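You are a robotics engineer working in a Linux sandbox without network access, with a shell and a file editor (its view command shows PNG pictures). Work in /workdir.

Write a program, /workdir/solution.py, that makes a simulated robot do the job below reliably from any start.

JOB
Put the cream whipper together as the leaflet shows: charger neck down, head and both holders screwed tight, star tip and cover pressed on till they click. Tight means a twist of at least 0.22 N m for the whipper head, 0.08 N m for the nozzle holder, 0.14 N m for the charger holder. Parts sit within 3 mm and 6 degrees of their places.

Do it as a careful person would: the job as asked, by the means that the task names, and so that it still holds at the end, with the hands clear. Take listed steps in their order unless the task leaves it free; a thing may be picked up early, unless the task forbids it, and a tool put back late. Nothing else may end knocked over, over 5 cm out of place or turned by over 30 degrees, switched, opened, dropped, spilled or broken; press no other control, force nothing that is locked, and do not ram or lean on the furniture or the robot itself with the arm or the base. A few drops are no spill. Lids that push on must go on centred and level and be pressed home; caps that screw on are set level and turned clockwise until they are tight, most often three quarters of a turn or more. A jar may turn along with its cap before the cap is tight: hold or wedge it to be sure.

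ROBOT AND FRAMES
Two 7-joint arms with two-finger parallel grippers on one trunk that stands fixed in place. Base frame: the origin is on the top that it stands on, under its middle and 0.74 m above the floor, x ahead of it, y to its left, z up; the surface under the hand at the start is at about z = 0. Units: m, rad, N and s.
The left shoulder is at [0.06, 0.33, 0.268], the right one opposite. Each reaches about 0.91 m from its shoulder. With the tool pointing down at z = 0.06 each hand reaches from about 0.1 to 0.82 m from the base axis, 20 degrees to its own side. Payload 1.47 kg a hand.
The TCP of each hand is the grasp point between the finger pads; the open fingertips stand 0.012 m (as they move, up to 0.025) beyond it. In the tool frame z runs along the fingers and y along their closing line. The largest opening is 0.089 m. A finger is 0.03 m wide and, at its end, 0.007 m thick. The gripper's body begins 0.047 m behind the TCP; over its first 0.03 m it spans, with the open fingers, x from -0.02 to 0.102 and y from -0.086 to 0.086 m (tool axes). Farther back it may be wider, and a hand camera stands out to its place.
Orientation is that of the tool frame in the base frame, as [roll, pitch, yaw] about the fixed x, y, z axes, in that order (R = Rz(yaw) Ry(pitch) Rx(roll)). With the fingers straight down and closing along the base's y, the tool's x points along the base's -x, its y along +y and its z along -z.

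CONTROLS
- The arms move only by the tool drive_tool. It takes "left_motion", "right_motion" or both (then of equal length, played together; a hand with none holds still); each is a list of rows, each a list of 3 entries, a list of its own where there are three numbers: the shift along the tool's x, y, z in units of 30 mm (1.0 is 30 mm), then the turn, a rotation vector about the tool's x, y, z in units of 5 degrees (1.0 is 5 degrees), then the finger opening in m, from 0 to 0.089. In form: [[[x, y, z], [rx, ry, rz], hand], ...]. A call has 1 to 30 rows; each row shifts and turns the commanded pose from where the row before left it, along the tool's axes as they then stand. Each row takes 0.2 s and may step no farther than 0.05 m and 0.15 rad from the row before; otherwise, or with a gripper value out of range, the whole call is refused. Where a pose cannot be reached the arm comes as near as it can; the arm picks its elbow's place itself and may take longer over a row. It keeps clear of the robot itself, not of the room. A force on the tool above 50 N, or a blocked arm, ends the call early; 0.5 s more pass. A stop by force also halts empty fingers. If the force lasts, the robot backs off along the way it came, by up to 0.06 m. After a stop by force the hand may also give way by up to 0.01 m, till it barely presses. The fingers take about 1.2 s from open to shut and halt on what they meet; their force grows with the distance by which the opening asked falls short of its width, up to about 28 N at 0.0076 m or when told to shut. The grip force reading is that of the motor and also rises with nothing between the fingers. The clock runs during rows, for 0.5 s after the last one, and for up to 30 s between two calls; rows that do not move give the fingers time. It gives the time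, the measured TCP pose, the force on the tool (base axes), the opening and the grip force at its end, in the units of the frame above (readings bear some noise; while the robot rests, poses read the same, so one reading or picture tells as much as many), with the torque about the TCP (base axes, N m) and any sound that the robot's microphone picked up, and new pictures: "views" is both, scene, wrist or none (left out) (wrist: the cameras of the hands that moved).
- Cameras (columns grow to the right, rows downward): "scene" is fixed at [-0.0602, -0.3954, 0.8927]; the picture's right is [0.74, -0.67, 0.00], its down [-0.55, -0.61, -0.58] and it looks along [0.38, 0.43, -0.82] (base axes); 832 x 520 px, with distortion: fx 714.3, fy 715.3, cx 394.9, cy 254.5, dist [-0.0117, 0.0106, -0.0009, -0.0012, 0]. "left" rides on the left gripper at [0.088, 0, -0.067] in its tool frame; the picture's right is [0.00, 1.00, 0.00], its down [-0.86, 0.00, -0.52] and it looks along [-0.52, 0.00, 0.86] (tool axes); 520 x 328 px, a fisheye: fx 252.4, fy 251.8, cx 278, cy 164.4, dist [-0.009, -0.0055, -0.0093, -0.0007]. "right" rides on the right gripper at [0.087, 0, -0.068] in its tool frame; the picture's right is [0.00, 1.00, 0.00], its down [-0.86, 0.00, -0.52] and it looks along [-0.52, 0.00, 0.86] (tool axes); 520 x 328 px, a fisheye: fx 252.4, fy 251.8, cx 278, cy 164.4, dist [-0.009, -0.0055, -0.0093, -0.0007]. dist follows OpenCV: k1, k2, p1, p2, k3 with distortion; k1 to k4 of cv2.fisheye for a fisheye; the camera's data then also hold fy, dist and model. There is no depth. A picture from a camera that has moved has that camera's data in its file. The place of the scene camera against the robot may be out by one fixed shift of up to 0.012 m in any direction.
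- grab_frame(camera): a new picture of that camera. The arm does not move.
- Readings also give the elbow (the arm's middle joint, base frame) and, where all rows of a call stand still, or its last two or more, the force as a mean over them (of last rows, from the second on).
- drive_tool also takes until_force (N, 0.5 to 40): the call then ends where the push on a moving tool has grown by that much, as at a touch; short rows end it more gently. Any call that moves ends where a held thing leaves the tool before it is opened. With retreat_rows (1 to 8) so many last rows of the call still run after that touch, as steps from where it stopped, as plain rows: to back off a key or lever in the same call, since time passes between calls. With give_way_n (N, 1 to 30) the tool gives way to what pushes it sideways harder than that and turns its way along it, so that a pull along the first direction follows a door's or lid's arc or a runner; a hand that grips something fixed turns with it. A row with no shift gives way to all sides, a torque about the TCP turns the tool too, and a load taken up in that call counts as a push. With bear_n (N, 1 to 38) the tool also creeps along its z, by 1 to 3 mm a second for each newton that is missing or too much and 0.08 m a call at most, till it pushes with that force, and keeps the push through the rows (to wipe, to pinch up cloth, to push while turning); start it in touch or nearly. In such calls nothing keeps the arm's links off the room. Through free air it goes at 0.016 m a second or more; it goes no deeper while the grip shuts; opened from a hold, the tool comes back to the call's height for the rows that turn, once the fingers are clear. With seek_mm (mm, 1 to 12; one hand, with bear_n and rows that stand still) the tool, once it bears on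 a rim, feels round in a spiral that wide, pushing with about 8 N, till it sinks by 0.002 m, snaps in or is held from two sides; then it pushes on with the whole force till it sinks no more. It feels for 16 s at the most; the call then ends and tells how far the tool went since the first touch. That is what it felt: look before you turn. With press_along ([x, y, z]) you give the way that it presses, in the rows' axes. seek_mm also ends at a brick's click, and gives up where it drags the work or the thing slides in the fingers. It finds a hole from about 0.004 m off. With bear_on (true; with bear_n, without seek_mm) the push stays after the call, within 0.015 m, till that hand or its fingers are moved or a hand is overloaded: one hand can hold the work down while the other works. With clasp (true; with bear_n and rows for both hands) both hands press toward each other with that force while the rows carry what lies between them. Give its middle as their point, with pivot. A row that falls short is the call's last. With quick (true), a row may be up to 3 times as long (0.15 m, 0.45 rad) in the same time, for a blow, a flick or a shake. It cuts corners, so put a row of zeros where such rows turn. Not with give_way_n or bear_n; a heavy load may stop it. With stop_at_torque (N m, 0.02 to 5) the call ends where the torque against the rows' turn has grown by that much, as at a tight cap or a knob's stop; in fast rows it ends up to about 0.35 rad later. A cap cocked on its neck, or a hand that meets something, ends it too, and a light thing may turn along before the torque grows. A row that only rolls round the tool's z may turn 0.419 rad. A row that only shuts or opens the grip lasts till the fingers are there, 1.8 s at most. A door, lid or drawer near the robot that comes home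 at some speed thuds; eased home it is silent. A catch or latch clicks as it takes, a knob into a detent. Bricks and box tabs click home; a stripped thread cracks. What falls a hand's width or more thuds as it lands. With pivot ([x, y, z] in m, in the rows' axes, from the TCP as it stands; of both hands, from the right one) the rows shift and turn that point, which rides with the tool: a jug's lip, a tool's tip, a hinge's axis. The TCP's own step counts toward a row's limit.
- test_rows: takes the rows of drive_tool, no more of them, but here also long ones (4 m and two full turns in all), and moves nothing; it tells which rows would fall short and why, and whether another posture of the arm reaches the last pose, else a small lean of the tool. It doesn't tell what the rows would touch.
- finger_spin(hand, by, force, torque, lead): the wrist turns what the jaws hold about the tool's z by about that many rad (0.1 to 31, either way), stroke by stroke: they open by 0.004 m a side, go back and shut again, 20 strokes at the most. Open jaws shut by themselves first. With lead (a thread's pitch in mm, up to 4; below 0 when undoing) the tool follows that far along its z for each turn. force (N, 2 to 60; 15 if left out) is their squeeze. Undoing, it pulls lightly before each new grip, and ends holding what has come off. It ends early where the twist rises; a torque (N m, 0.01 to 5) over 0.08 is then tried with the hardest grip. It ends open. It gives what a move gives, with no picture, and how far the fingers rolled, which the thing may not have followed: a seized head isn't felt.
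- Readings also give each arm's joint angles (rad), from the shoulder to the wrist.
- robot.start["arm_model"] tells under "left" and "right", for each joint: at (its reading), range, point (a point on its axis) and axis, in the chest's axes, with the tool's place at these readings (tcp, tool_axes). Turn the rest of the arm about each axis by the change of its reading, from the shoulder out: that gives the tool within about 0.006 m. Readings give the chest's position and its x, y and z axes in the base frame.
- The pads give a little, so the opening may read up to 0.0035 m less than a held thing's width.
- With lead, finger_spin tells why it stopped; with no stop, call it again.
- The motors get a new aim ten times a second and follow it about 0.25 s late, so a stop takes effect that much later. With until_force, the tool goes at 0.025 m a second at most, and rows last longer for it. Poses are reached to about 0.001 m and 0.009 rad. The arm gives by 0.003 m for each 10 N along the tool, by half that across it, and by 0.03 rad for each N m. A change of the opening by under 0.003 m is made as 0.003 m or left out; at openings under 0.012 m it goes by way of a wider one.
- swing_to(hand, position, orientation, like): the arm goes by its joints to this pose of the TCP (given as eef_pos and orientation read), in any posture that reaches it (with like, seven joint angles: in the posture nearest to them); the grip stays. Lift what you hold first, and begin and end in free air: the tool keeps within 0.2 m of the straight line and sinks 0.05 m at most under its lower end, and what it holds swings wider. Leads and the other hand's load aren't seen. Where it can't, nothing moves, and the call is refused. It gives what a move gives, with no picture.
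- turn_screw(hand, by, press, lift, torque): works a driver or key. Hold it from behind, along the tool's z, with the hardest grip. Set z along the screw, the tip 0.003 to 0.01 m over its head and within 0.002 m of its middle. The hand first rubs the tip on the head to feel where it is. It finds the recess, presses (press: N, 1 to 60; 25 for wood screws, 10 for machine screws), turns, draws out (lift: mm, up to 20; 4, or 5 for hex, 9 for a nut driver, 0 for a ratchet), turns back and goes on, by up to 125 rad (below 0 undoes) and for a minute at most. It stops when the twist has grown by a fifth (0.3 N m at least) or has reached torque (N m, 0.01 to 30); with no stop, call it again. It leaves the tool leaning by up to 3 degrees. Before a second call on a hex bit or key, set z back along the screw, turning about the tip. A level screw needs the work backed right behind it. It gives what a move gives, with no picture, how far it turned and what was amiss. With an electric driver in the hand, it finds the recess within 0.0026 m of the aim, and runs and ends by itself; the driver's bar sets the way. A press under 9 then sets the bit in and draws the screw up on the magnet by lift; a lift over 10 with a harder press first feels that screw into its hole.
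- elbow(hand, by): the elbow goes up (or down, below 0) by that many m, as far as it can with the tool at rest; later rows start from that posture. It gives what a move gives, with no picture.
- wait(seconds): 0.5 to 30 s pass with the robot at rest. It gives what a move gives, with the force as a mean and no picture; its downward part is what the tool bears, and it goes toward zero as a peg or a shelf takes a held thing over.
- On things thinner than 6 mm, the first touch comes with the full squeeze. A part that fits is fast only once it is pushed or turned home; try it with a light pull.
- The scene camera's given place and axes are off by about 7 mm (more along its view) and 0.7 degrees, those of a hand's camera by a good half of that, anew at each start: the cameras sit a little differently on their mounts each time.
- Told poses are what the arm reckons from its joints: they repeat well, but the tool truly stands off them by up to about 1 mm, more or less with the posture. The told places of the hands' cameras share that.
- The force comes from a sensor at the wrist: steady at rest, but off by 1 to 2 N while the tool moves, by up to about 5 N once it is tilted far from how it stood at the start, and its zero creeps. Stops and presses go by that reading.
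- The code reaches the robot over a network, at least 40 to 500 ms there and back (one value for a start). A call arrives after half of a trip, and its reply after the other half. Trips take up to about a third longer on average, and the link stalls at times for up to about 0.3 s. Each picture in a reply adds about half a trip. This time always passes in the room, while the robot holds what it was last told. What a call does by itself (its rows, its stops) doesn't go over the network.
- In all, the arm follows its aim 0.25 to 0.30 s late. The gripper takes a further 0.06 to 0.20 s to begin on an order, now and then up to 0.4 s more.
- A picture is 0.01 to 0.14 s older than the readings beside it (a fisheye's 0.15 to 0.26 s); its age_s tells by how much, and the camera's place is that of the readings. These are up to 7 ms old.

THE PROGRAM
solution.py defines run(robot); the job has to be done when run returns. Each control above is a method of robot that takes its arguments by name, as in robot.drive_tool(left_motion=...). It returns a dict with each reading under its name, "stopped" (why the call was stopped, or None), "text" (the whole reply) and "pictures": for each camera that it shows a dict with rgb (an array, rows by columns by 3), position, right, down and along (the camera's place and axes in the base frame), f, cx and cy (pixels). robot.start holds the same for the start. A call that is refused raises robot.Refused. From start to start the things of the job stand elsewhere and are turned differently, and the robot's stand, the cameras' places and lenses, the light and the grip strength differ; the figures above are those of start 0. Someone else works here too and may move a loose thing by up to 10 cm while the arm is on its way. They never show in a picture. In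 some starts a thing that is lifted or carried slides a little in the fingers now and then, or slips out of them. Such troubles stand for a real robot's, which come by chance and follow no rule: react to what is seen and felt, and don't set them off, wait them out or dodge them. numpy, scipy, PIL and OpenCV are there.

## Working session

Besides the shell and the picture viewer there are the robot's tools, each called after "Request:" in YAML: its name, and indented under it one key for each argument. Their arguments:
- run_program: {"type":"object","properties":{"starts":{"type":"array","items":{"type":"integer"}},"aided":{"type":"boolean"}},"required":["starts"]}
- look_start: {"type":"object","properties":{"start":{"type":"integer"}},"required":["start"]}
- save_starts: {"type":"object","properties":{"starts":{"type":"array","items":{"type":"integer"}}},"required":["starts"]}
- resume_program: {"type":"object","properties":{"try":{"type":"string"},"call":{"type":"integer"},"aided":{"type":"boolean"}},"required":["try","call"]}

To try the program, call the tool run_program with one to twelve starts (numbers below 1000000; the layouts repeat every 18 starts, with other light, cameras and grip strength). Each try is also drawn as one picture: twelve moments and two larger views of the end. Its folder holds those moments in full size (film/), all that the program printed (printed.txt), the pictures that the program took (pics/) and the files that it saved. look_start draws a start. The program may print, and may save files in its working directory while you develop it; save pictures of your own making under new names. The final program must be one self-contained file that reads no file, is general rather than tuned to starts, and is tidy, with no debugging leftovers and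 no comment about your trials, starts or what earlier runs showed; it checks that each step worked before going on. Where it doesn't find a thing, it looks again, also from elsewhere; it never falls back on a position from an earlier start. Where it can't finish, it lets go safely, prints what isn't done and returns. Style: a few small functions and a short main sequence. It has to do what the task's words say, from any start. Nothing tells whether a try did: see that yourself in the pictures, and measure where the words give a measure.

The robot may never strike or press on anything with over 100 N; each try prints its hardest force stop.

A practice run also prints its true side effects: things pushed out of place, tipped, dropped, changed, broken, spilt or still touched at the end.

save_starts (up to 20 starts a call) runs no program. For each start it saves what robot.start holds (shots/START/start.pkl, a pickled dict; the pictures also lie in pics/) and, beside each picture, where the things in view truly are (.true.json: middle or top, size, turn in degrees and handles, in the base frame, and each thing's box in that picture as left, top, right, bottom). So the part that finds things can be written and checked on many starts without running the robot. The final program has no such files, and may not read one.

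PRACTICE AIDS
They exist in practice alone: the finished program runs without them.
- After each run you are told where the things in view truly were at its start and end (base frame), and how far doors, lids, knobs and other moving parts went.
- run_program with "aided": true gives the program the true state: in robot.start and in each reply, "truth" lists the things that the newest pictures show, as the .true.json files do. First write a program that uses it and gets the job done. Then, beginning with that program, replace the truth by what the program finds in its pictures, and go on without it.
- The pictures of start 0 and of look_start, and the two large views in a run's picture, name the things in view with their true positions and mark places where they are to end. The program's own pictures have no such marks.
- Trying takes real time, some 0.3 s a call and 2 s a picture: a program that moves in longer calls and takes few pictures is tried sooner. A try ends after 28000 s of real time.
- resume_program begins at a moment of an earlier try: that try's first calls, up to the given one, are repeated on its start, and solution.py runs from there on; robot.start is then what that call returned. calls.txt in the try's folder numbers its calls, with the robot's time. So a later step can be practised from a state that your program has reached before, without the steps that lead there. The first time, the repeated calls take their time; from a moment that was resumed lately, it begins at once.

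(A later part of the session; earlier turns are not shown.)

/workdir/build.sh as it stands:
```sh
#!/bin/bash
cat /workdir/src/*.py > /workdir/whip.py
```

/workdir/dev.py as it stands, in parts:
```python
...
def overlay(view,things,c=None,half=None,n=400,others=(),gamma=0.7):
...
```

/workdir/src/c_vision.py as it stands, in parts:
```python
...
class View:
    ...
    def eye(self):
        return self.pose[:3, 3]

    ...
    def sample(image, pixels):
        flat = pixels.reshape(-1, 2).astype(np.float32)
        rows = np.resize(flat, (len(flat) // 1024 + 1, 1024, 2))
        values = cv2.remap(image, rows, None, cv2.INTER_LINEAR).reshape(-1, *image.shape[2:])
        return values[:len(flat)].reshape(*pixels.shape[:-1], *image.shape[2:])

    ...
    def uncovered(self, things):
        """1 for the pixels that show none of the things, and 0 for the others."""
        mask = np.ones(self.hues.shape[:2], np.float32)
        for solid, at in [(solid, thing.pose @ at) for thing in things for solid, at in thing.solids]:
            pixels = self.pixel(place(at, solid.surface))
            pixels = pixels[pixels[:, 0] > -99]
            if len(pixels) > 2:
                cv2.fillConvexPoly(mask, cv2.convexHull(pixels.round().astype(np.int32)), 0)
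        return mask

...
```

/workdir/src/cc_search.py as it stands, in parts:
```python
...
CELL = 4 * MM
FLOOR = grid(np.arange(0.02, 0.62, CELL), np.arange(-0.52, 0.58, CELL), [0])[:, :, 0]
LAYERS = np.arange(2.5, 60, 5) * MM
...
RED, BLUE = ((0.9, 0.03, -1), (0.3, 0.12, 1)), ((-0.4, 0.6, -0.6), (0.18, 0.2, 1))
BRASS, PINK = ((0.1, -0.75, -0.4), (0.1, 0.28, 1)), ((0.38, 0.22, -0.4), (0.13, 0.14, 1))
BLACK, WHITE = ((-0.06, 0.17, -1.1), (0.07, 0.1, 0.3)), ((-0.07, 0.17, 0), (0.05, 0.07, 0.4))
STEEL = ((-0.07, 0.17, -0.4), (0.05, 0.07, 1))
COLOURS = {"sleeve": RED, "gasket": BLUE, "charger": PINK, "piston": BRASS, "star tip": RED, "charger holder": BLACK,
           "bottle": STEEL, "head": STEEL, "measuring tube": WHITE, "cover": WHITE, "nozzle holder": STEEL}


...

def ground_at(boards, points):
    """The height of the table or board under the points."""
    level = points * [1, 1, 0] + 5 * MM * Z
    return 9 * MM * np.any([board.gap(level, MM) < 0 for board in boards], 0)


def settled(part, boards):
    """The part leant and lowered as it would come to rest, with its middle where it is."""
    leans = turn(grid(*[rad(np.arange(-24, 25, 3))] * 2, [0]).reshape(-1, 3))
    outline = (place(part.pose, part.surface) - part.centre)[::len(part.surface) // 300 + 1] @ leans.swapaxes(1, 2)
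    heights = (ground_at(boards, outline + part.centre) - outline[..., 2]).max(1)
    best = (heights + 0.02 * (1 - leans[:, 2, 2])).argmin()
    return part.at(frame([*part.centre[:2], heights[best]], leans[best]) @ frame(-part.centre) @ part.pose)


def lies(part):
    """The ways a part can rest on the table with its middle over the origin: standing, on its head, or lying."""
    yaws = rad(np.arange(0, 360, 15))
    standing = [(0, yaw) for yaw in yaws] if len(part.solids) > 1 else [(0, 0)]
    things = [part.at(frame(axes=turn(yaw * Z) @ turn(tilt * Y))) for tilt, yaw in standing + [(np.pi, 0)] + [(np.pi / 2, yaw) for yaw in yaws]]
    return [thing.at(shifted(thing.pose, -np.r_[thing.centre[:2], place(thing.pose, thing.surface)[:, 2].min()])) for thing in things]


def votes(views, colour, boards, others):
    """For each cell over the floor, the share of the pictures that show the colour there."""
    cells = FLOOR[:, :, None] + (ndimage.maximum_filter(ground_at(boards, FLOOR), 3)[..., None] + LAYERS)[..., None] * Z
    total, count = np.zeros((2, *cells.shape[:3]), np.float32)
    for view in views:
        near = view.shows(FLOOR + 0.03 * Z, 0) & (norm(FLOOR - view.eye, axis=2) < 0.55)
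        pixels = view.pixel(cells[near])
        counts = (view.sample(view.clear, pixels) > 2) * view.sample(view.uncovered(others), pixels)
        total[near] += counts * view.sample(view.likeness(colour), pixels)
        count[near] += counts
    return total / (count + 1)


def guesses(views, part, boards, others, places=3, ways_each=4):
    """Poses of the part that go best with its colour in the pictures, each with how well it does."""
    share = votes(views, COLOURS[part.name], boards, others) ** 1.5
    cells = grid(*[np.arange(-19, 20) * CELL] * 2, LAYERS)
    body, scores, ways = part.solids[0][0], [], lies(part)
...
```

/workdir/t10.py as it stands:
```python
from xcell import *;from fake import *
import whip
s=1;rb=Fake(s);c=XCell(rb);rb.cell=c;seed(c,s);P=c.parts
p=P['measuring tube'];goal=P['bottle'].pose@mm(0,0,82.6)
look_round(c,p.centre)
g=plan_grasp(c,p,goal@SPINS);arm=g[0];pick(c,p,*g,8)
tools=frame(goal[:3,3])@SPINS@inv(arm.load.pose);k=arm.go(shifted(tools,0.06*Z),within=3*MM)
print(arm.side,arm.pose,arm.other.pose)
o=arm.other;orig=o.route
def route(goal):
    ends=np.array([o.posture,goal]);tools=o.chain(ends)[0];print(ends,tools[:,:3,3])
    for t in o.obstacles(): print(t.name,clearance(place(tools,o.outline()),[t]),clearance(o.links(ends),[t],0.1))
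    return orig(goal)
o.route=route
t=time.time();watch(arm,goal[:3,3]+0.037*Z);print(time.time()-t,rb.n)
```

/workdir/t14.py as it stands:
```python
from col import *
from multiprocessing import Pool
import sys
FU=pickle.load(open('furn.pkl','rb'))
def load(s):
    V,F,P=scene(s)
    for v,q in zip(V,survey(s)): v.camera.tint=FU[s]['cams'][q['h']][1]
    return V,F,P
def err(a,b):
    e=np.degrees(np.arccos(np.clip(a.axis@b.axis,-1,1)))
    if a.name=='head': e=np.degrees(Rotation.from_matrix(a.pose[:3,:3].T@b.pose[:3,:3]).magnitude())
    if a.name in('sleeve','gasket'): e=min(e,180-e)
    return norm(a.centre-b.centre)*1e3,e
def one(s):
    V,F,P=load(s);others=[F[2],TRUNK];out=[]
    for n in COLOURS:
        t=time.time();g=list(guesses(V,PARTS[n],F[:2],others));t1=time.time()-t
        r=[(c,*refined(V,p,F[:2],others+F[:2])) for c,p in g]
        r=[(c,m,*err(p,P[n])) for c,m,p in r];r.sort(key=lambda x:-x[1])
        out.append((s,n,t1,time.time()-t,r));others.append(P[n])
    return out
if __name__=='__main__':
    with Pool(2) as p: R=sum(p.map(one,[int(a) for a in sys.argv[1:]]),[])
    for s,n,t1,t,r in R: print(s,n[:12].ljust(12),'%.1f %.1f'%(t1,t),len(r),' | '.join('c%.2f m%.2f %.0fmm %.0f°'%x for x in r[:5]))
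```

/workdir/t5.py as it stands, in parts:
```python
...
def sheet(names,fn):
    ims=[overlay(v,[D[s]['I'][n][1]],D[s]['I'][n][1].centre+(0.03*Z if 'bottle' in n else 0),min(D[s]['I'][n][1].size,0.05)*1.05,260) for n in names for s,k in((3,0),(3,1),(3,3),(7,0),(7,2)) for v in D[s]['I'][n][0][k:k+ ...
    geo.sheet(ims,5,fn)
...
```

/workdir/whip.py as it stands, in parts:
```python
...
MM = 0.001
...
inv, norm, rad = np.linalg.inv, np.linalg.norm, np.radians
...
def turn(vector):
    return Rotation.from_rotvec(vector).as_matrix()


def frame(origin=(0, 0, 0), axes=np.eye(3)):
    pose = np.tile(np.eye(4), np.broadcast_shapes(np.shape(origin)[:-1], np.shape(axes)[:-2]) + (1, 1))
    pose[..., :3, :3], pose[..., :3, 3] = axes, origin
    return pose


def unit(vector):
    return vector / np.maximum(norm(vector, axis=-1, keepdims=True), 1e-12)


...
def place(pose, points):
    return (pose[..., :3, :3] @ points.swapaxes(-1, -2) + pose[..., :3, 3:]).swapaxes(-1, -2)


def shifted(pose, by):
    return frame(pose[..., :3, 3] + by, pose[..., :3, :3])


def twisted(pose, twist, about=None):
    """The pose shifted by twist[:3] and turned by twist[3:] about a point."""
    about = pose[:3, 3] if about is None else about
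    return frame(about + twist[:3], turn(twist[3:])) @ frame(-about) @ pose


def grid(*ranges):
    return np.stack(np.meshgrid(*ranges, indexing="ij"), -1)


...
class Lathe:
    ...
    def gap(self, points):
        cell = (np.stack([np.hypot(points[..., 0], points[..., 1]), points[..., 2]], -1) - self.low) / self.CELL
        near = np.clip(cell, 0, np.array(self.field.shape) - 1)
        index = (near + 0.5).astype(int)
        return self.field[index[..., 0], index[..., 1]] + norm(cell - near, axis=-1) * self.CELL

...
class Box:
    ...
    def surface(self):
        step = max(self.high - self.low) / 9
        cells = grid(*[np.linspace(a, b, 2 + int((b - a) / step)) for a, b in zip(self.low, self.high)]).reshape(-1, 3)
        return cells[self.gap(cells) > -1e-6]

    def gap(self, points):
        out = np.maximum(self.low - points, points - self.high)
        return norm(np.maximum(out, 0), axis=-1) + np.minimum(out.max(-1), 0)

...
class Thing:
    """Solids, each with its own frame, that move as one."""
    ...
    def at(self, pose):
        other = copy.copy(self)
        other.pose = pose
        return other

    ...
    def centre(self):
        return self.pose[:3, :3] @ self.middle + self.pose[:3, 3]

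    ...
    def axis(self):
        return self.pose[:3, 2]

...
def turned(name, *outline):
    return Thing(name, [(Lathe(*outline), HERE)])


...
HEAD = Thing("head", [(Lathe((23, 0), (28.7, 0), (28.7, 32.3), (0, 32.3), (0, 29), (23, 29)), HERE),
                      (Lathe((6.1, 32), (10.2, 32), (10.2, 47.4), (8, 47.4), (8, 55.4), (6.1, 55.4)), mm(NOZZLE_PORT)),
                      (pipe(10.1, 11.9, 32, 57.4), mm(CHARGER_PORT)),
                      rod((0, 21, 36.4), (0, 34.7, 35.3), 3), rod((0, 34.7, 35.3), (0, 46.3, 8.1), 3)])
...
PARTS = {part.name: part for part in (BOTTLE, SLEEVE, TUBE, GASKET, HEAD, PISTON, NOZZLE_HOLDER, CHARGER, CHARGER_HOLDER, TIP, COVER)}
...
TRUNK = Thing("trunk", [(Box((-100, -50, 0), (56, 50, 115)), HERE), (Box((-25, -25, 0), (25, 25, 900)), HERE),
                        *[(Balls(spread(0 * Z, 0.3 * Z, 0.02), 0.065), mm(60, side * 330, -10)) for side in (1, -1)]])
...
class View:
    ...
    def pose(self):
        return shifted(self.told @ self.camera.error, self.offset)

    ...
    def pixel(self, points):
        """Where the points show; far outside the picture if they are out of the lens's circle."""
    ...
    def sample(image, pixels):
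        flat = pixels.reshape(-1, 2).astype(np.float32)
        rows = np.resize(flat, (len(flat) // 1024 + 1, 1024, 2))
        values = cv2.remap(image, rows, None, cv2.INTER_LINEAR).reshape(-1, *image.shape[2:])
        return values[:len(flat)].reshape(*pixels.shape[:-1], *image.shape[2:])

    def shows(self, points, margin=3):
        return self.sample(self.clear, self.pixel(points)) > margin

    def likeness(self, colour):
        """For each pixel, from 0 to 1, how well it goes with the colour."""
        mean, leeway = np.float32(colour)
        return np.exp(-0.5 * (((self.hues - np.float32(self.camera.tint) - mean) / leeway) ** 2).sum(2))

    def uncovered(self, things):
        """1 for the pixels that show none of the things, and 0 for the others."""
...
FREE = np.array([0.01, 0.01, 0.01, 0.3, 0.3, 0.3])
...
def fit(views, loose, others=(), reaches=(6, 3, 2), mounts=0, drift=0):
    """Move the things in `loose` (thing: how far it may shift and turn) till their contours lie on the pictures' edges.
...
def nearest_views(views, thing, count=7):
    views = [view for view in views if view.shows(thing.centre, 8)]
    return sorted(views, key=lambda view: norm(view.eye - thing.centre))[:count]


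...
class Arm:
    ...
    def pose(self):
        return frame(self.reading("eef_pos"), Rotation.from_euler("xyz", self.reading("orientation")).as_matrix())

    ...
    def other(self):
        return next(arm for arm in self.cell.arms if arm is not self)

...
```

```bash
cd /workdir; sed -i 's/return values\[:len(flat)\].reshape(\*pixels.shape\[:-1\], \*image.shape\[2:\])/return values[:len(flat)].reshape(pixels.shape[:-1] + image.shape[2:])/' src/c_vision.py; ./build.sh; OMP_NUM_THREADS=1 python t14.py 0 1 5 14
```

```text
0 sleeve       1.2 2.4 9 c0.17 m0.60 2mm 1° | c0.17 m0.60 2mm 1° | c0.11 m0.22 9mm 90° | c0.11 m0.22 9mm 90° | c0.07 m0.12 410mm 88°
0 gasket       1.1 2.8 15 c0.08 m0.41 9mm 5° | c0.12 m0.30 7mm 22° | c0.12 m0.30 7mm 22° | c0.11 m0.29 8mm 22° | c0.12 m0.19 10mm 31°
0 charger      0.8 1.2 4 c0.02 m0.15 29mm 78° | c0.13 m0.12 9mm 134° | c0.02 m0.12 24mm 97° | c0.16 m0.07 13mm 57°
0 piston       0.7 1.1 4 c0.21 m0.18 9mm 140° | c0.06 m0.16 16mm 74° | c0.06 m0.16 16mm 109° | c0.21 m0.15 8mm 37°
0 star tip     0.9 1.4 4 c0.34 m0.41 1mm 3° | c0.35 m0.41 1mm 3° | c0.34 m0.24 13mm 101° | c0.35 m0.23 5mm 157°
0 charger hold 1.0 2.3 10 c0.17 m0.77 0mm 0° | c0.16 m0.77 0mm 0° | c0.14 m0.59 1mm 177° | c0.16 m0.59 1mm 177° | c0.13 m0.26 29mm 86°
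0 bottle       1.2 3.2 13 c0.08 m0.14 383mm 92° | c0.13 m0.13 345mm 98° | c0.14 m0.11 382mm 88° | c0.13 m0.10 351mm 98° | c0.13 m0.09 334mm 87°
0 head         1.9 6.1 15 c0.26 m0.14 256mm 128° | c0.21 m0.09 257mm 147° | c0.26 m0.09 262mm 141° | c0.09 m0.08 365mm 161° | c0.11 m0.08 362mm 92°
0 measuring tu 1.1 1.8 4 c0.41 m0.53 1mm 1° | c0.41 m0.52 1mm 1° | c0.44 m0.20 7mm 99° | c0.44 m0.16 7mm 83°
0 cover        0.9 1.8 9 c0.36 m0.50 0mm 3° | c0.22 m0.29 91mm 110° | c0.23 m0.27 92mm 123° | c0.22 m0.24 93mm 54° | c0.38 m0.20 5mm 90°
0 nozzle holde 0.9 2.4 13 c0.19 m0.30 8mm 176° | c0.19 m0.24 2mm 173° | c0.19 m0.24 2mm 156° | c0.19 m0.16 9mm 88° | c0.14 m0.16 134mm 109°
1 sleeve       1.2 1.8 4 c0.28 m0.68 1mm 1° | c0.28 m0.68 1mm 1° | c0.20 m0.24 9mm 89° | c0.20 m0.24 9mm 88°
1 gasket       1.1 2.7 14 c0.13 m0.53 8mm 4° | c0.12 m0.52 2mm 31° | c0.13 m0.52 8mm 4° | c0.12 m0.19 10mm 40° | c0.07 m0.09 20mm 45°
1 charger      0.8 1.3 4 c0.17 m0.17 7mm 141° | c0.21 m0.15 16mm 60° | c0.05 m0.13 30mm 87° | c0.06 m0.11 26mm 94°
1 piston       0.7 1.0 4 c0.26 m0.57 0mm 179° | c0.26 m0.56 0mm 0° | c0.07 m0.13 20mm 89° | c0.07 m0.13 21mm 90°
1 star tip     0.8 1.3 4 c0.36 m0.47 1mm 4° | c0.36 m0.46 1mm 4° | c0.37 m0.46 1mm 4° | c0.36 m0.29 13mm 93°
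1 charger hold 1.0 2.3 10 c0.28 m0.73 0mm 0° | c0.30 m0.73 0mm 0° | c0.29 m0.69 1mm 179° | c0.30 m0.69 1mm 179° | c0.20 m0.21 27mm 86°
1 bottle       1.2 3.3 13 c0.15 m0.18 356mm 91° | c0.15 m0.18 368mm 89° | c0.12 m0.17 177mm 1° | c0.06 m0.14 210mm 96° | c0.12 m0.14 352mm 1°
1 head         1.9 6.1 15 c0.14 m0.20 161mm 107° | c0.15 m0.15 431mm 144° | c0.10 m0.12 290mm 175° | c0.15 m0.10 434mm 149° | c0.16 m0.10 436mm 176°
1 measuring tu 1.1 3.3 12 c0.27 m0.54 0mm 1° | c0.28 m0.35 4mm 172° | c0.19 m0.16 8mm 94° | c0.18 m0.15 12mm 116° | c0.15 m0.12 395mm 177°
1 cover        0.8 2.1 13 c0.36 m0.60 1mm 179° | c0.36 m0.59 0mm 0° | c0.31 m0.23 6mm 92° | c0.32 m0.22 6mm 87° | c0.25 m0.21 140mm 24°
1 nozzle holde 0.9 2.5 14 c0.23 m0.35 1mm 1° | c0.24 m0.33 8mm 179° | c0.24 m0.33 8mm 177° | c0.24 m0.27 3mm 12° | c0.19 m0.20 128mm 49°
5 sleeve       1.1 1.7 4 c0.17 m0.67 0mm 1° | c0.17 m0.67 0mm 1° | c0.16 m0.24 6mm 88° | c0.16 m0.24 6mm 88°
5 gasket       1.1 2.8 15 c0.12 m0.48 8mm 5° | c0.12 m0.27 8mm 25° | c0.13 m0.21 8mm 37° | c0.13 m0.21 8mm 37° | c0.13 m0.21 8mm 40°
5 charger      0.8 1.2 4 c0.07 m0.12 24mm 89° | c0.07 m0.11 25mm 89° | c0.28 m0.11 9mm 129° | c0.32 m0.07 19mm 63°
5 piston       0.7 1.1 4 c0.29 m0.56 0mm 179° | c0.29 m0.55 0mm 1° | c0.09 m0.18 21mm 88° | c0.09 m0.15 15mm 91°
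5 star tip     0.8 1.3 4 c0.27 m0.55 1mm 1° | c0.28 m0.55 1mm 1° | c0.25 m0.55 1mm 1° | c0.29 m0.28 14mm 101°
5 charger hold 1.0 2.2 10 c0.23 m0.81 0mm 0° | c0.22 m0.81 0mm 0° | c0.22 m0.76 2mm 178° | c0.21 m0.76 2mm 178° | c0.15 m0.25 27mm 87°
5 bottle       1.2 3.3 13 c0.14 m0.14 300mm 1° | c0.14 m0.14 358mm 91° | c0.15 m0.13 299mm 178° | c0.25 m0.13 391mm 180° | c0.10 m0.12 388mm 4°
5 head         1.9 5.5 14 c0.13 m0.14 516mm 154° | c0.27 m0.12 236mm 107° | c0.25 m0.11 231mm 175° | c0.26 m0.11 231mm 175° | c0.14 m0.10 574mm 169°
5 measuring tu 1.1 1.9 5 c0.47 m0.55 1mm 0° | c0.45 m0.54 1mm 0° | c0.45 m0.40 1mm 177° | c0.44 m0.39 1mm 175° | c0.43 m0.16 5mm 82°
5 cover        0.8 2.1 14 c0.27 m0.62 0mm 0° | c0.28 m0.62 0mm 0° | c0.18 m0.22 369mm 140° | c0.17 m0.18 360mm 91° | c0.18 m0.17 367mm 40°
5 nozzle holde 0.9 2.5 14 c0.18 m0.33 1mm 2° | c0.18 m0.33 1mm 1° | c0.18 m0.30 9mm 177° | c0.19 m0.20 9mm 165° | c0.21 m0.18 354mm 143°
14 sleeve       1.2 1.7 4 c0.20 m0.60 1mm 1° | c0.20 m0.60 1mm 1° | c0.14 m0.24 9mm 88° | c0.14 m0.24 9mm 88°
14 gasket       1.0 2.9 15 c0.11 m0.53 4mm 16° | c0.03 m0.45 8mm 6° | c0.12 m0.14 14mm 41° | c0.11 m0.12 16mm 37° | c0.11 m0.12 16mm 37°
14 charger      0.8 1.3 4 c0.03 m0.22 32mm 87° | c0.17 m0.12 11mm 50° | c0.13 m0.11 9mm 131° | c0.03 m0.06 20mm 110°
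14 piston       0.7 1.1 4 c0.26 m0.56 0mm 179° | c0.26 m0.54 0mm 1° | c0.09 m0.18 22mm 89° | c0.09 m0.18 22mm 91°
14 star tip     0.8 1.4 5 c0.31 m0.38 1mm 3° | c0.34 m0.37 1mm 3° | c0.27 m0.20 13mm 97° | c0.31 m0.16 6mm 149° | c0.30 m0.14 6mm 135°
14 charger hold 1.0 2.9 15 c0.27 m0.71 0mm 0° | c0.26 m0.71 0mm 0° | c0.27 m0.68 1mm 178° | c0.26 m0.67 1mm 178° | c0.13 m0.27 29mm 177°
14 bottle       1.2 3.1 12 c0.20 m0.13 307mm 178° | c0.18 m0.11 307mm 1° | c0.07 m0.10 224mm 98° | c0.09 m0.09 203mm 179° | c0.07 m0.08 218mm 87°
14 head         1.9 6.3 15 c0.07 m0.11 271mm 24° | c0.18 m0.11 236mm 112° | c0.19 m0.10 225mm 114° | c0.09 m0.09 267mm 109° | c0.18 m0.09 230mm 150°
14 measuring tu 1.1 1.8 4 c0.30 m0.52 1mm 0° | c0.32 m0.37 2mm 175° | c0.22 m0.20 11mm 82° | c0.22 m0.12 7mm 87°
14 cover        0.8 2.0 12 c0.22 m0.64 2mm 177° | c0.23 m0.62 2mm 4° | c0.19 m0.29 8mm 94° | c0.21 m0.17 264mm 177° | c0.21 m0.16 263mm 3°
14 nozzle holde 0.9 2.3 12 c0.19 m0.35 1mm 2° | c0.19 m0.35 1mm 2° | c0.13 m0.20 158mm 88° | c0.15 m0.18 686mm 89° | c0.19 m0.15 11mm 88°
```

```bash
cd /workdir; cat > t15.py <<'EOF'
from t14 import *
ims=[]
for s,n in((0,'bottle'),(5,'bottle'),(0,'head'),(14,'head'),(0,'nozzle holder'),(1,'cover'),(14,'cover'),(1,'piston')):
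    V,F,P=load(s);U=nearest_views(V,P[n],8)
    for v in (U+U)[:8]: ims.append(overlay(v,[],P[n].centre,P[n].size*1.2,150))
geo.sheet(ims,8,'v/a.png')
EOF
OMP_NUM_THREADS=1 python t15.py
```

```text
(no output)
```

View /workdir/v/a.png

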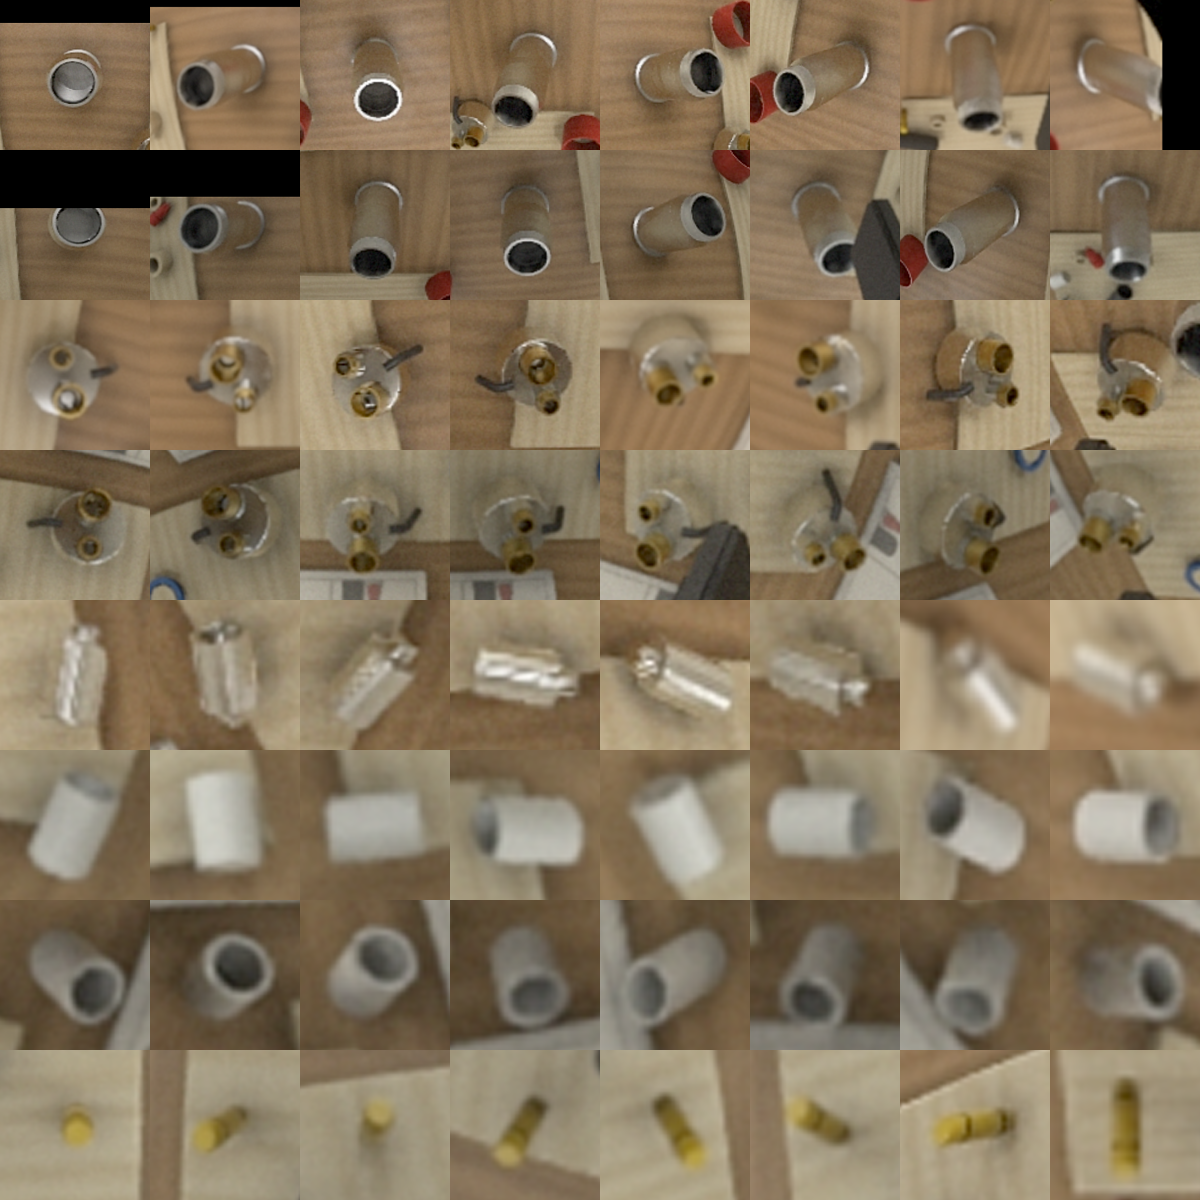

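```bash
cd /workdir; python - <<'EOF'
s=open('src/cc_search.py').read()
i=s.index('def ground_at(')
s=s[:i]+'''def ground_at(boards, points):
    """The height of the table, board or peg under the points."""
    over = [np.any([board.gap(points * [1, 1, 0] + height * Z, MM) < 0 for board in boards], 0) for height in (5 * MM, 15 * MM)]
    return 9 * MM * over[0] + 10 * MM * over[1]


def settled(part, boards):
    """The part as it would stand or lie at rest, with its middle where it is."""
    level = np.sign(part.axis[2]) * Z if abs(part.axis[2]) > 0.7 else unit(part.axis * [1, 1, 0])
    part = part.at(twisted(part.pose, np.r_[0, 0, 0, np.cross(part.axis, level)], part.centre))
    slopes = grid(*[np.tan(rad(np.arange(-24, 24.1, 1.5)))] * 2, [0]).reshape(-1, 3)
    for _ in range(2):
        points = place(part.pose, part.surface[::len(part.surface) // 500 + 1])
        lifts = (ground_at(boards, points) - points[:, 2] - slopes @ (points - part.centre).T).max(1)
        best = (lifts + 0.5 * MM * norm(slopes, axis=1)).argmin()
        part = part.at(twisted(part.pose, np.r_[lifts[best] * Z, np.cross(slopes[best], Z)], part.centre))
    return part


def lies(part):
    """The ways a part can rest on the table with its middle over the origin: standing, on its head, or lying."""
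    yaws = rad(np.arange(0, 360, 15))
    ways = [(0, yaw) for yaw in yaws[:1 if len(part.solids) == 1 else None]]
    ways += [(np.pi, 0), *[(np.pi / 2, yaw) for yaw in yaws]] * (part.name != "bottle")
    things = [part.at(frame(axes=turn(yaw * Z) @ turn(tilt * Y))) for tilt, yaw in ways]
    return [thing.at(shifted(thing.pose, -np.r_[thing.centre[:2], place(thing.pose, thing.surface)[:, 2].min()])) for thing in things]


def votes(views, colour, heights, others):
    """For each height over the floor's map, the share of the pictures that show the colour there."""
    cells = FLOOR[:, :, None] + heights[..., None] * Z
    total, count = np.zeros((2, *heights.shape), np.float32)
    for view in views:
        near = view.shows(cells.mean(2), 0) & (norm(FLOOR - view.eye, axis=2) < 0.55)
        pixels = view.pixel(cells[near])
        counts = view.sample((view.clear > 2) * view.uncovered(others), pixels)
        total[near] += counts * view.sample(view.likeness(colour), pixels)
        count[near] += counts
    return total / (count + 1)


def guesses(views, part, boards, others, places=3, ways_each=4):
    """Poses of the part that go best with its colour in the pictures."""
    mark, layers = MARKS.get(part.name, part), LAYERS + 0.08 * (part.name == "bottle")
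    share = votes(views, COLOURS[part.name], np.minimum(ground_at(boards, FLOOR), 9 * MM)[..., None] + layers, others) ** 1.5
    cells, scores, ways = grid(*[np.arange(-16, 17) * CELL] * 2, layers), [], lies(part)
    for way in ways:
        gaps = mark.at(way.pose).gap(cells)
        inside, around = gaps < 1.5 * MM, (5 * MM < gaps) & (gaps < 12 * MM)
        kernel = np.float32(inside / inside.sum() - around / around.sum())
        scores.append(sum(cv2.filter2D(share[..., k], -1, kernel[..., k]) for k in range(len(layers)) if kernel[..., k].any()))
    scores = np.where(np.min([other.gap(FLOOR + 0.016 * Z) for other in others], 0) > 2 * MM, scores, 0)
    least = 0.4 * scores.max()
    for _ in range(places):
        near = norm(FLOOR - FLOOR.reshape(-1, 3)[scores.max(0).argmax()], axis=2) < 0.6 * mark.size
        best, spots = scores[:, near].max(1), FLOOR[near][scores[:, near].argmax(1)]
        if best.max() > least:
            yield from [part.at(shifted(ways[k].pose, spots[k])) for k in {0, *np.argsort(-best)[:ways_each]}]
        scores[:, ndimage.binary_dilation(near, iterations=4)] = 0


def nearest_views(views, thing, count=7):
    views = [view for view in views if view.shows(thing.centre, 8)]
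    return sorted(views, key=lambda view: norm(view.eye - thing.centre))[:count]


def mouth_darkness(views, part):
    """How much darker the part's lower end shows than its upper one; an end that is not seen counts as its side."""
    body, shades = part.solids[0][0], []
    side = np.median([view.sample(view.hues, view.pixel(part.centre + body.radius * Z / 2))[2] for view in views])
    for end, out in zip(place(part.pose, np.outer([0, body.height], Z)), (-part.axis, part.axis)):
        seen = [view.sample(view.hues, view.pixel(end))[2] for view in views if unit(view.eye - end) @ out > 0.2 and view.shows(end)]
        shades.append(np.mean(seen) if seen else side - 0.3)
    return shades[1] - shades[0]


def refined(views, part, boards, others):
    """How well the part, once at rest and fitted to the pictures' edges, matches them, and the part in that pose."""
    part = settled(part, boards)
    views = nearest_views(views, part)
    if not views:
        return 0, part
    fit(views, {part: FREE * [1, 1, 0.2, 0.3, 0.3, 1]}, others, reaches=(5, 3))
    part = settled(part, boards)
    score = fit(views, {part: FREE * [0.3, 0.3, 0.05, 0.1, 0.1, 0.5]}, others, reaches=(2, 2))[0]
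    if part.name in ("cover", "charger holder"):
        score += 0.1 * np.clip(mouth_darkness(views, part), -0.5, 0.5)
    return score + 0.05 * (part.name == "piston") * part.axis[2], part


def turned_round(part):
    """The part end for end, in three places along its axis."""
    return [part.at(part.pose @ frame(part.middle + along * Z, turn(np.pi * Y)) @ frame(-part.middle)) for along in (0, -8 * MM, 8 * MM)]


def best_fit(views, poses, boards, others):
    """The best match, and the part in that pose, starting from each of the poses and from the best one turned round."""
    results = [refined(views, part, boards, others) for part in poses]
    if results and poses[0].name not in ("bottle", "head", "sleeve", "gasket"):
        results += [refined(views, part, boards, others) for part in turned_round(max(results, key=lambda result: result[0])[1])]
    global DBG; DBG = results
    return max(results, key=lambda result: result[0], default=(0, None))
'''
s=s.replace('''"bottle": STEEL, "head": STEEL, "measuring tube": WHITE, "cover": WHITE, "nozzle holder": STEEL}
''','''"bottle": STEEL, "head": BRASS, "measuring tube": WHITE, "cover": WHITE, "nozzle holder": STEEL}
# Polished walls mirror the wood, so the bottle is sought by its mouth and the head by its ports.
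MARKS = {"bottle": turned("mouth", (0, 108), (21, 108), (21, 118), (0, 118)), "head": Thing("ports", HEAD.solids[1:3])}
''').replace('''COLOURS = {"sleeve": RED, "gasket": BLUE, "charger": PINK, "piston": BRASS, "star tip": RED, "charger holder": BLACK,
           "bottle": STEEL, "head": BRASS,''','''COLOURS = {"sleeve": RED, "gasket": BLUE, "charger": PINK, "star tip": RED, "charger holder": BLACK, "bottle": STEEL,
           "head": BRASS, "piston": BRASS,''')
open('src/cc_search.py','w').write(s)
s=open('t14.py').read()
s=s[:s.index('def one')]+'''import whip
def one(s):
    V,F,P=load(s);others=[F[2],TRUNK];out=[]
    for n in COLOURS:
        t=time.time();g=list(guesses(V,PARTS[n],F[:2],others))
        m,p=best_fit(V,g,F[:2],others+F[:2]);r=[(m,*err(p,P[n])) for m,p in whip.DBG];r.sort(key=lambda x:-x[0])
        flip=max([x[0] for x in r if x[1]<12 and x[2]>60],default=0);far=max([x[0] for x in r if x[1]>30],default=0)
        out.append((s,n,time.time()-t,r[0],flip,far));others.append(p)
    return out
if __name__=='__main__':
    with Pool(2) as p: R=sum(p.map(one,[int(a) for a in sys.argv[1:]] or range(18)),[])
    for n in COLOURS:
        r=[x for x in R if x[1]==n];ok=[x for x in r if x[3][1]<2.5 and x[3][2]<8]
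        print(n.ljust(15),'t%.1f'%np.mean([x[2] for x in r]),'ok',len(ok),'m %.2f..%.2f'%(min([x[3][0] for x in ok],default=0),max([x[3][0] for x in ok],default=0)),'flipmargin %.2f'%min([x[3][0]-x[4] for x in ok],default=0),'far %.2f'%max(x[5] for x in r),' '.join('[%d m%.2f %.0fmm %.0f°]'%(x[0],*x[3]) for x in r if x not in ok))
'''
open('t14.py','w').write(s)
EOF
./build.sh; time OMP_NUM_THREADS=1 python t14.py
```

```text
sleeve          t2.1 ok 18 m 0.60..0.74 flipmargin 0.33 far 0.22 
gasket          t3.1 ok 18 m 0.55..0.61 flipmargin 0.55 far 0.13 
charger         t1.8 ok 17 m 0.44..0.72 flipmargin 0.12 far 0.23 [16 m0.16 41mm 78°]
star tip        t2.0 ok 17 m 0.38..0.55 flipmargin 0.17 far 0.00 [5 m0.51 4mm 5°]
charger holder  t3.5 ok 17 m 0.62..0.86 flipmargin 0.01 far 0.34 [8 m0.62 2mm 179°]
bottle          t1.0 ok 16 m 0.49..0.61 flipmargin 0.49 far 0.14 [5 m0.07 453mm 1°] [8 m0.10 410mm 2°]
head            t6.8 ok 3 m 0.39..0.48 flipmargin 0.23 far 0.16 [0 m0.22 19mm 164°] [1 m0.23 19mm 172°] [2 m0.07 406mm 122°] [3 m0.10 410mm 129°] [4 m0.09 205mm 167°] [5 m0.12 439mm 114°] [6 m0.12 297mm 145°] [7 m0.09 517mm 101°] [8 m0.24 20mm 163°] [9 m0.08 477mm 109°] [10 m0.10 405mm 98°] [12 m0.10 368mm 101°] [13 m0.08 570mm 113°] [15 m0.28 20mm 169°] [16 m0.10 249mm 140°]
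piston          t1.7 ok 15 m 0.55..0.70 flipmargin 0.04 far 0.21 [4 m0.21 196mm 1°] [6 m0.33 9mm 1°] [16 m0.43 9mm 0°]
measuring tube  t3.9 ok 17 m 0.49..0.62 flipmargin 0.12 far 0.15 [1 m0.16 2mm 131°]
cover           t2.4 ok 12 m 0.49..0.75 flipmargin 0.01 far 0.43 [5 m0.66 0mm 179°] [6 m0.57 0mm 178°] [7 m0.40 165mm 14°] [9 m0.54 0mm 179°] [12 m0.60 0mm 178°] [14 m0.68 2mm 177°]
nozzle holder   t3.0 ok 13 m 0.29..0.43 flipmargin 0.03 far 0.31 [0 m0.24 2mm 157°] [7 m0.31 156mm 175°] [12 m0.21 403mm 90°] [13 m0.17 158mm 29°] [16 m0.19 234mm 7°]
real	4m45.765s
user	9m16.691s
sys	0m1.844s
```

```bash
cd /workdir; cat > t15.py <<'EOF'
from t14 import *
ims=[]
for s,n,k in((2,'head',9),(5,'head',9),(5,'bottle',6),(8,'bottle',6),(16,'charger',6),(12,'nozzle holder',2)):
    V,F,P=load(s);layers=LAYERS+0.08*(n=='bottle')
    sh=votes(V,COLOURS[n],np.minimum(ground_at(F[:2],FLOOR),9*MM)[...,None]+layers,[F[2],TRUNK])[...,k]
    im=cv2.applyColorMap((255*np.clip(sh*1.3,0,1)).astype(np.uint8),cv2.COLORMAP_JET)[...,::-1].copy();im=cv2.resize(im,None,fx=2,fy=2)
    c=(P[n].centre[:2]-FLOOR[0,0,:2])/CELL*2;cv2.circle(im,(int(c[1]),int(c[0])),22,(255,255,255));ims.append(im)
    print(s,n,P[n].centre,len(nearest_views(V,P[n],99)))
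geo.sheet(ims,2,'v/a.png')
ims=[]
for s,n in((5,'cover'),(6,'cover'),(9,'cover'),(12,'cover'),(14,'cover'),(8,'charger holder')):
    V,F,P=load(s);U=nearest_views(V,P[n],8);print(s,P[n].axis,mouth_darkness(U,P[n]))
    for v in (U+U)[:8]:
        im=overlay(v,[],P[n].centre,P[n].size*1.3,130);k=65/(P[n].size*1.3*252/norm(v.eye-P[n].centre));q=(v.pixel(P[n].pose[:3,3]-P[n].axis*0.004)-v.pixel(P[n].centre))*k+65;cv2.circle(im,tuple(q.astype(int)),2,(0,255,0),-1);ims.append(im)
geo.sheet(ims,8,'v/b.png')
EOF
OMP_NUM_THREADS=1 python t15.py
```

```text
2 head [0.4  0.13 0.04] 12
5 head [0.27 0.24 0.04] 10
5 bottle [ 0.27 -0.05  0.06] 10
8 bottle [0.26 0.02 0.06] 10
16 charger [ 0.4  -0.31  0.04] 10
12 nozzle holder [ 0.17 -0.26  0.02] 6
5 [0.77 0.64 0.  ] -0.46400356
6 [ 0.95 -0.33 -0.  ] -0.90940094
9 [ 0.5   0.87 -0.02] -0.116045
12 [-0.95  0.29  0.1 ] 0.01971054
14 [ 0. -0. -1.] -0.07810855
8 [ 0.99 -0.11 -0.  ] -0.50823855
```

View /workdir/v/a.png

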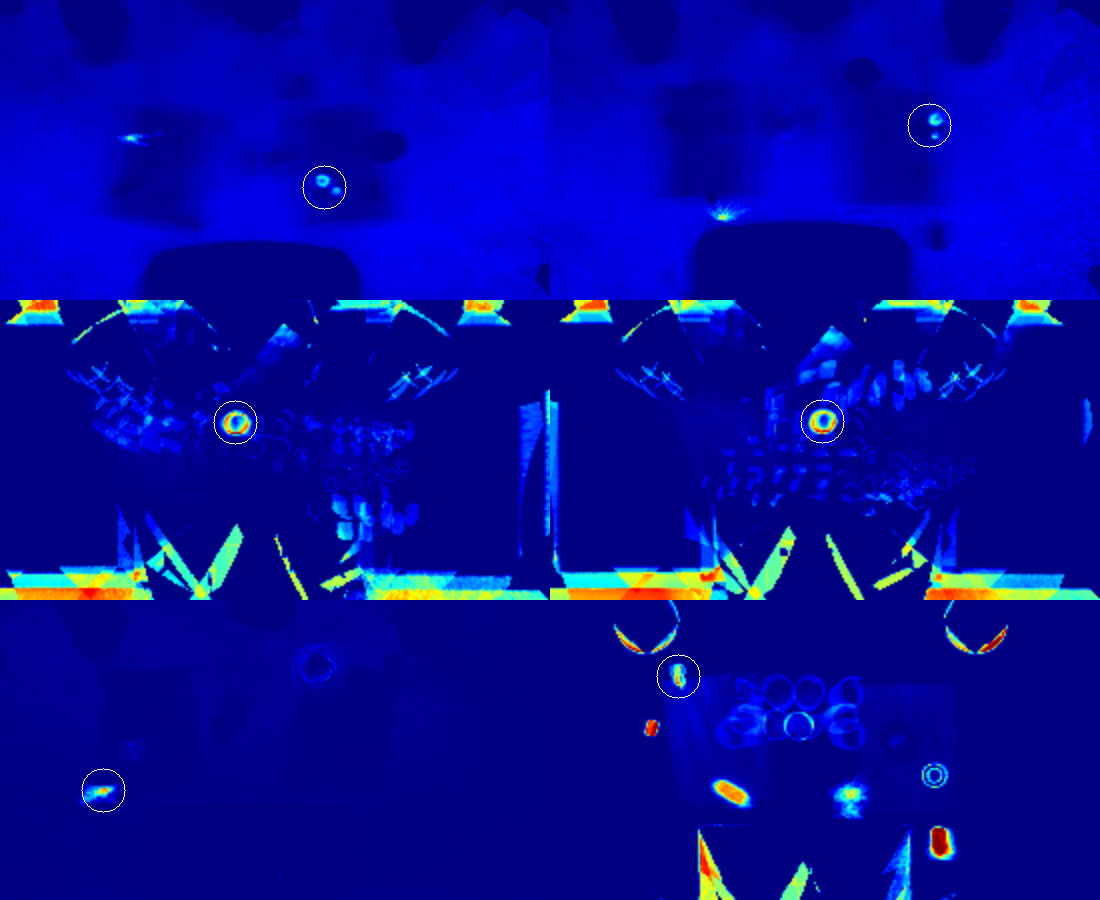

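View /workdir/v/b.png

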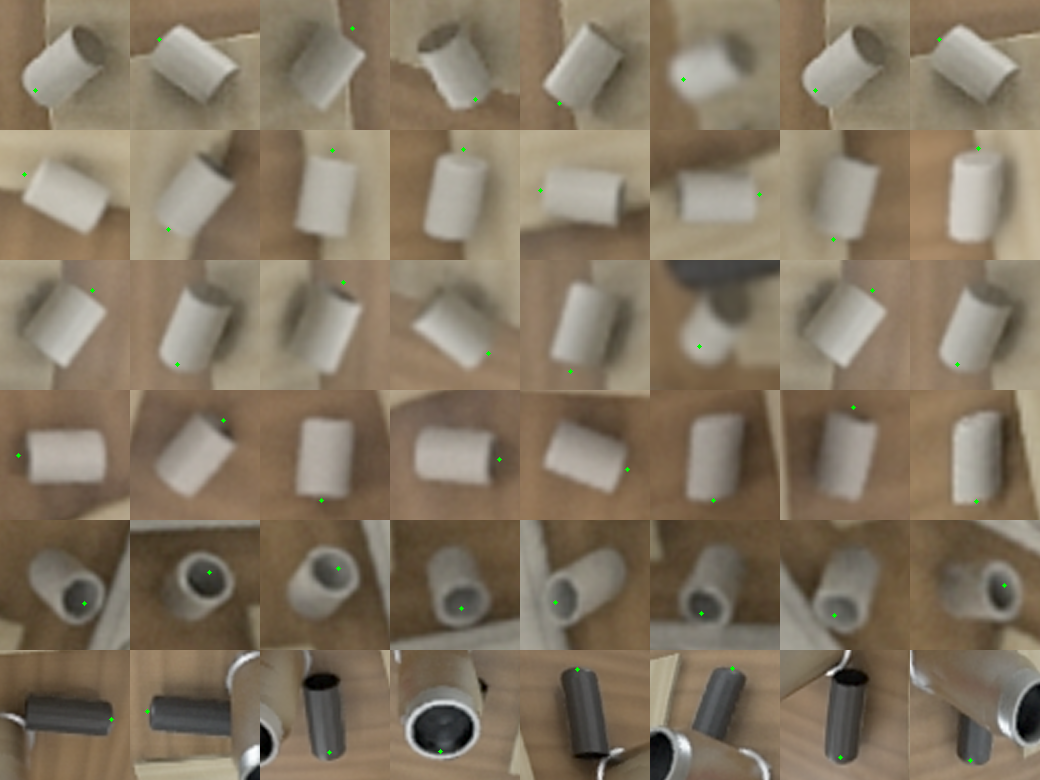

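```bash
cd /workdir; python - <<'EOF'
s=open('src/cc_search.py').read()
s=s.replace('''    total, count = np.zeros((2, *heights.shape), np.float32)
    for view in views:
        near = view.shows(cells.mean(2), 0) & (norm(FLOOR - view.eye, axis=2) < 0.55)
        pixels = view.pixel(cells[near])
        counts = view.sample((view.clear > 2) * view.uncovered(others), pixels)
''','''    total, count = np.zeros((2, *heights.shape), np.float32)
    bare = np.float32(np.min([other.gap(FLOOR + up * Z) for other in others for up in (0, 0.06, 0.12, 0.18) if other.size > 0.2], 0) > 0.015)
    for view in views:
        near = view.shows(cells.mean(2), 0) & (norm(FLOOR - view.eye, axis=2) < 0.55)
        pixels, rays = view.pixel(cells[near]), cells[near] - view.eye
        behind = view.eye - rays * view.eye[2] / np.minimum(rays[..., 2:], -MM)
        counts = view.sample((view.clear > 2) * view.uncovered(others), pixels) * view.sample(bare, (behind - FLOOR[0, 0])[..., 1::-1] / CELL)
''').replace("return total / (count + 1)","return total / (count + 2)")
s=s.replace("((0.1, -0.75, -0.4), (0.1, 0.28, 1))","((0.1, -0.65, -0.6), (0.1, 0.22, 1))")
s=s.replace('''"head": BRASS, "piston": BRASS,''','''"piston": BRASS, "head": BRASS,''')
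s=s.replace('''            yield from [part.at(shifted(ways[k].pose, spots[k])) for k in {0, *np.argsort(-best)[:ways_each]}]
''','''            chosen = {best[:standing].argmax(), *np.argsort(-best)[:3]}
            yield from [part.at(shifted(ways[k].pose, spots[k])) for k in chosen]
''').replace("places=3, ways_each=4","places=3").replace("    least = 0.4 * scores.max()\n","    least, standing = 0.4 * scores.max(), sum(way.axis[2] > 0.9 for way in ways)\n")
i=s.index('def mouth_darkness');j=s.index('def refined')
s=s[:i]+'''def mouth_darkness(views, part):
    """How much darker the part's lower end shows than its upper one; an end that is not seen counts as a shaded wall."""
    points, shades = place(part.pose, part.surface), []
    wall = np.percentile([view.sample(view.hues, view.pixel(points))[:, 2] for view in views], 85) - 0.35
    for end, out in zip(place(part.pose, np.outer([0, part.solids[0][0].height], Z)), (-part.axis, part.axis)):
        seen = [view.sample(view.hues, view.pixel(end))[2] for view in views if unit(view.eye - end) @ out > 0.3 and view.shows(end)]
        shades.append(np.median(seen) if seen else wall)
    return shades[1] - shades[0]


'''+s[j:]
s=s.replace("score += 0.1 * np.clip(mouth_darkness(views, part), -0.5, 0.5)","score += 0.15 * np.clip(mouth_darkness(views, part), -0.4, 0.4)")
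i=s.index('def turned_round')
s=s[:i]+'''def variants(part):
    """Poses near the part's that are easily taken for it: a little aside, or turned round."""
    half = turn(np.pi * (Y if len(part.solids) == 1 else Z))
    middle = part.middle[2] * Z
    flips = [part.pose @ frame(middle + along * Z, half) @ frame(-middle) for along in (0, -8 * MM, 8 * MM)]
    flips = flips[:{"bottle": 0, "sleeve": 0, "gasket": 0, "head": 1}.get(part.name, 3)]
    return [part.at(pose) for pose in flips + [shifted(part.pose, 7 * MM * side) for side in (X, Y, -X, -Y)]]


def best_fit(views, poses, boards, others):
    """The best match, and the part in that pose, starting from each of the poses and from variants of the best."""
    results = [refined(views, part, boards, others) for part in poses]
    if results and max(score for score, _ in results) < 0.3:
        results += [refined(views, other, boards, others) for part in poses[:4] for other in variants(part)]
    if results:
        results += [refined(views, part, boards, others) for part in variants(max(results, key=lambda result: result[0])[1])]
    global DBG; DBG = results
    return max(results, key=lambda result: result[0], default=(0, None))
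'''
open('src/cc_search.py','w').write(s)
import pickle
G=pickle.load(open('gt.pkl','rb'))
import os,shutil
if not os.path.exists('gt0.pkl'):
    shutil.copy('gt.pkl','gt0.pkl')
    from whip import *
    for s,n in((5,'cover'),(6,'cover'),(8,'charger holder')):
        m=PARTS[n].middle[2]*Z;G[s]['parts'][n]=G[s]['parts'][n]@frame(m,turn(np.pi*Y))@frame(-m)
    pickle.dump(G,open('gt.pkl','wb'))
EOF
sed -i 's/others=\[F\[2\],TRUNK\]/others=[F[2],TRUNK,WALL.at(F[2].pose)]/' t14.py
sed -i 's/for thing in things for solid, at in thing.solids\]:/for thing in things for solid, at in thing.solids if thing.size < 0.2]:/' src/c_vision.py
./build.sh; time OMP_NUM_THREADS=1 python t14.py
```

```text
sleeve          t2.2 ok 18 m 0.60..0.74 flipmargin 0.33 far 0.15 
gasket          t3.0 ok 18 m 0.56..0.61 flipmargin 0.56 far 0.13 
charger         t2.1 ok 18 m 0.44..0.72 flipmargin 0.12 far 0.23 
star tip        t2.3 ok 17 m 0.38..0.55 flipmargin 0.17 far 0.00 [5 m0.51 4mm 4°]
charger holder  t3.4 ok 18 m 0.63..0.87 flipmargin 0.02 far 0.34 
bottle          t1.8 ok 17 m 0.49..0.61 flipmargin 0.49 far 0.18 [4 m0.18 308mm 2°]
piston          t1.7 ok 18 m 0.49..0.69 flipmargin 0.06 far 0.00 
head            t11.8 ok 16 m 0.40..0.52 flipmargin 0.23 far 0.21 [0 m0.32 4mm 10°] [17 m0.22 22mm 78°]
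measuring tube  t4.3 ok 17 m 0.49..0.62 flipmargin 0.12 far 0.16 [16 m0.16 549mm 75°]
cover           t2.6 ok 12 m 0.48..0.68 flipmargin 0.00 far 0.45 [3 m0.35 184mm 91°] [6 m0.53 0mm 180°] [7 m0.32 165mm 174°] [9 m0.58 0mm 179°] [16 m0.35 165mm 77°] [17 m0.59 0mm 178°]
nozzle holder   t4.2 ok 14 m 0.31..0.43 flipmargin 0.02 far 0.37 [3 m0.37 181mm 92°] [7 m0.31 156mm 175°] [12 m0.21 430mm 102°] [16 m0.16 352mm 90°]
real	6m5.307s
user	11m45.721s
sys	0m1.221s
```

```bash
cd /workdir; cat > t15.py <<'EOF'
from t14 import *
ims=[];crops=[]
for s,n,k in((4,'bottle',6),(16,'measuring tube',3),(3,'cover',2),(7,'cover',2),(16,'cover',2),(12,'nozzle holder',2),(17,'head',9),(5,'star tip',1)):
    V,F,P=load(s);layers=LAYERS+0.08*(n=='bottle');others=[F[2],TRUNK,WALL.at(F[2].pose)]+[P[m] for m in list(COLOURS)[:list(COLOURS).index(n)]]
    sh=votes(V,COLOURS[n],np.minimum(ground_at(F[:2],FLOOR),9*MM)[...,None]+layers,others)[...,k]
    im=cv2.applyColorMap((255*np.clip(sh*1.3,0,1)).astype(np.uint8),cv2.COLORMAP_JET)[...,::-1].copy()
    c=(P[n].centre[:2]-FLOOR[0,0,:2])/CELL;cv2.circle(im,(int(c[1]),int(c[0])),11,(255,255,255));U=nearest_views(V,P[n],6)
    ims.append(np.hstack([im]+[overlay(v,[P[n]],P[n].centre,P[n].size*1.6,150) for v in (U*6)[:5]]))
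    print(s,n,P[n].centre,len(nearest_views(V,P[n],99)),'%.2f'%refined(V,P[n],F[:2],others+F[:2])[0])
geo.sheet(ims,1,'v/a.png')
EOF
OMP_NUM_THREADS=1 python t15.py
```

```text
4 bottle [0.21 0.05 0.06] 8 0.52
16 measuring tube [0.16 0.27 0.03] 6 0.53
3 cover [ 0.36 -0.18  0.02] 13 0.70
7 cover [ 0.26 -0.15  0.02] 11 0.42
16 cover [ 0.4  -0.21  0.02] 12 0.76
12 nozzle holder [ 0.17 -0.26  0.02] 6 0.40
17 head [0.45 0.13 0.04] 9 0.51
5 star tip [ 0.23 -0.16  0.02] 10 0.51
```

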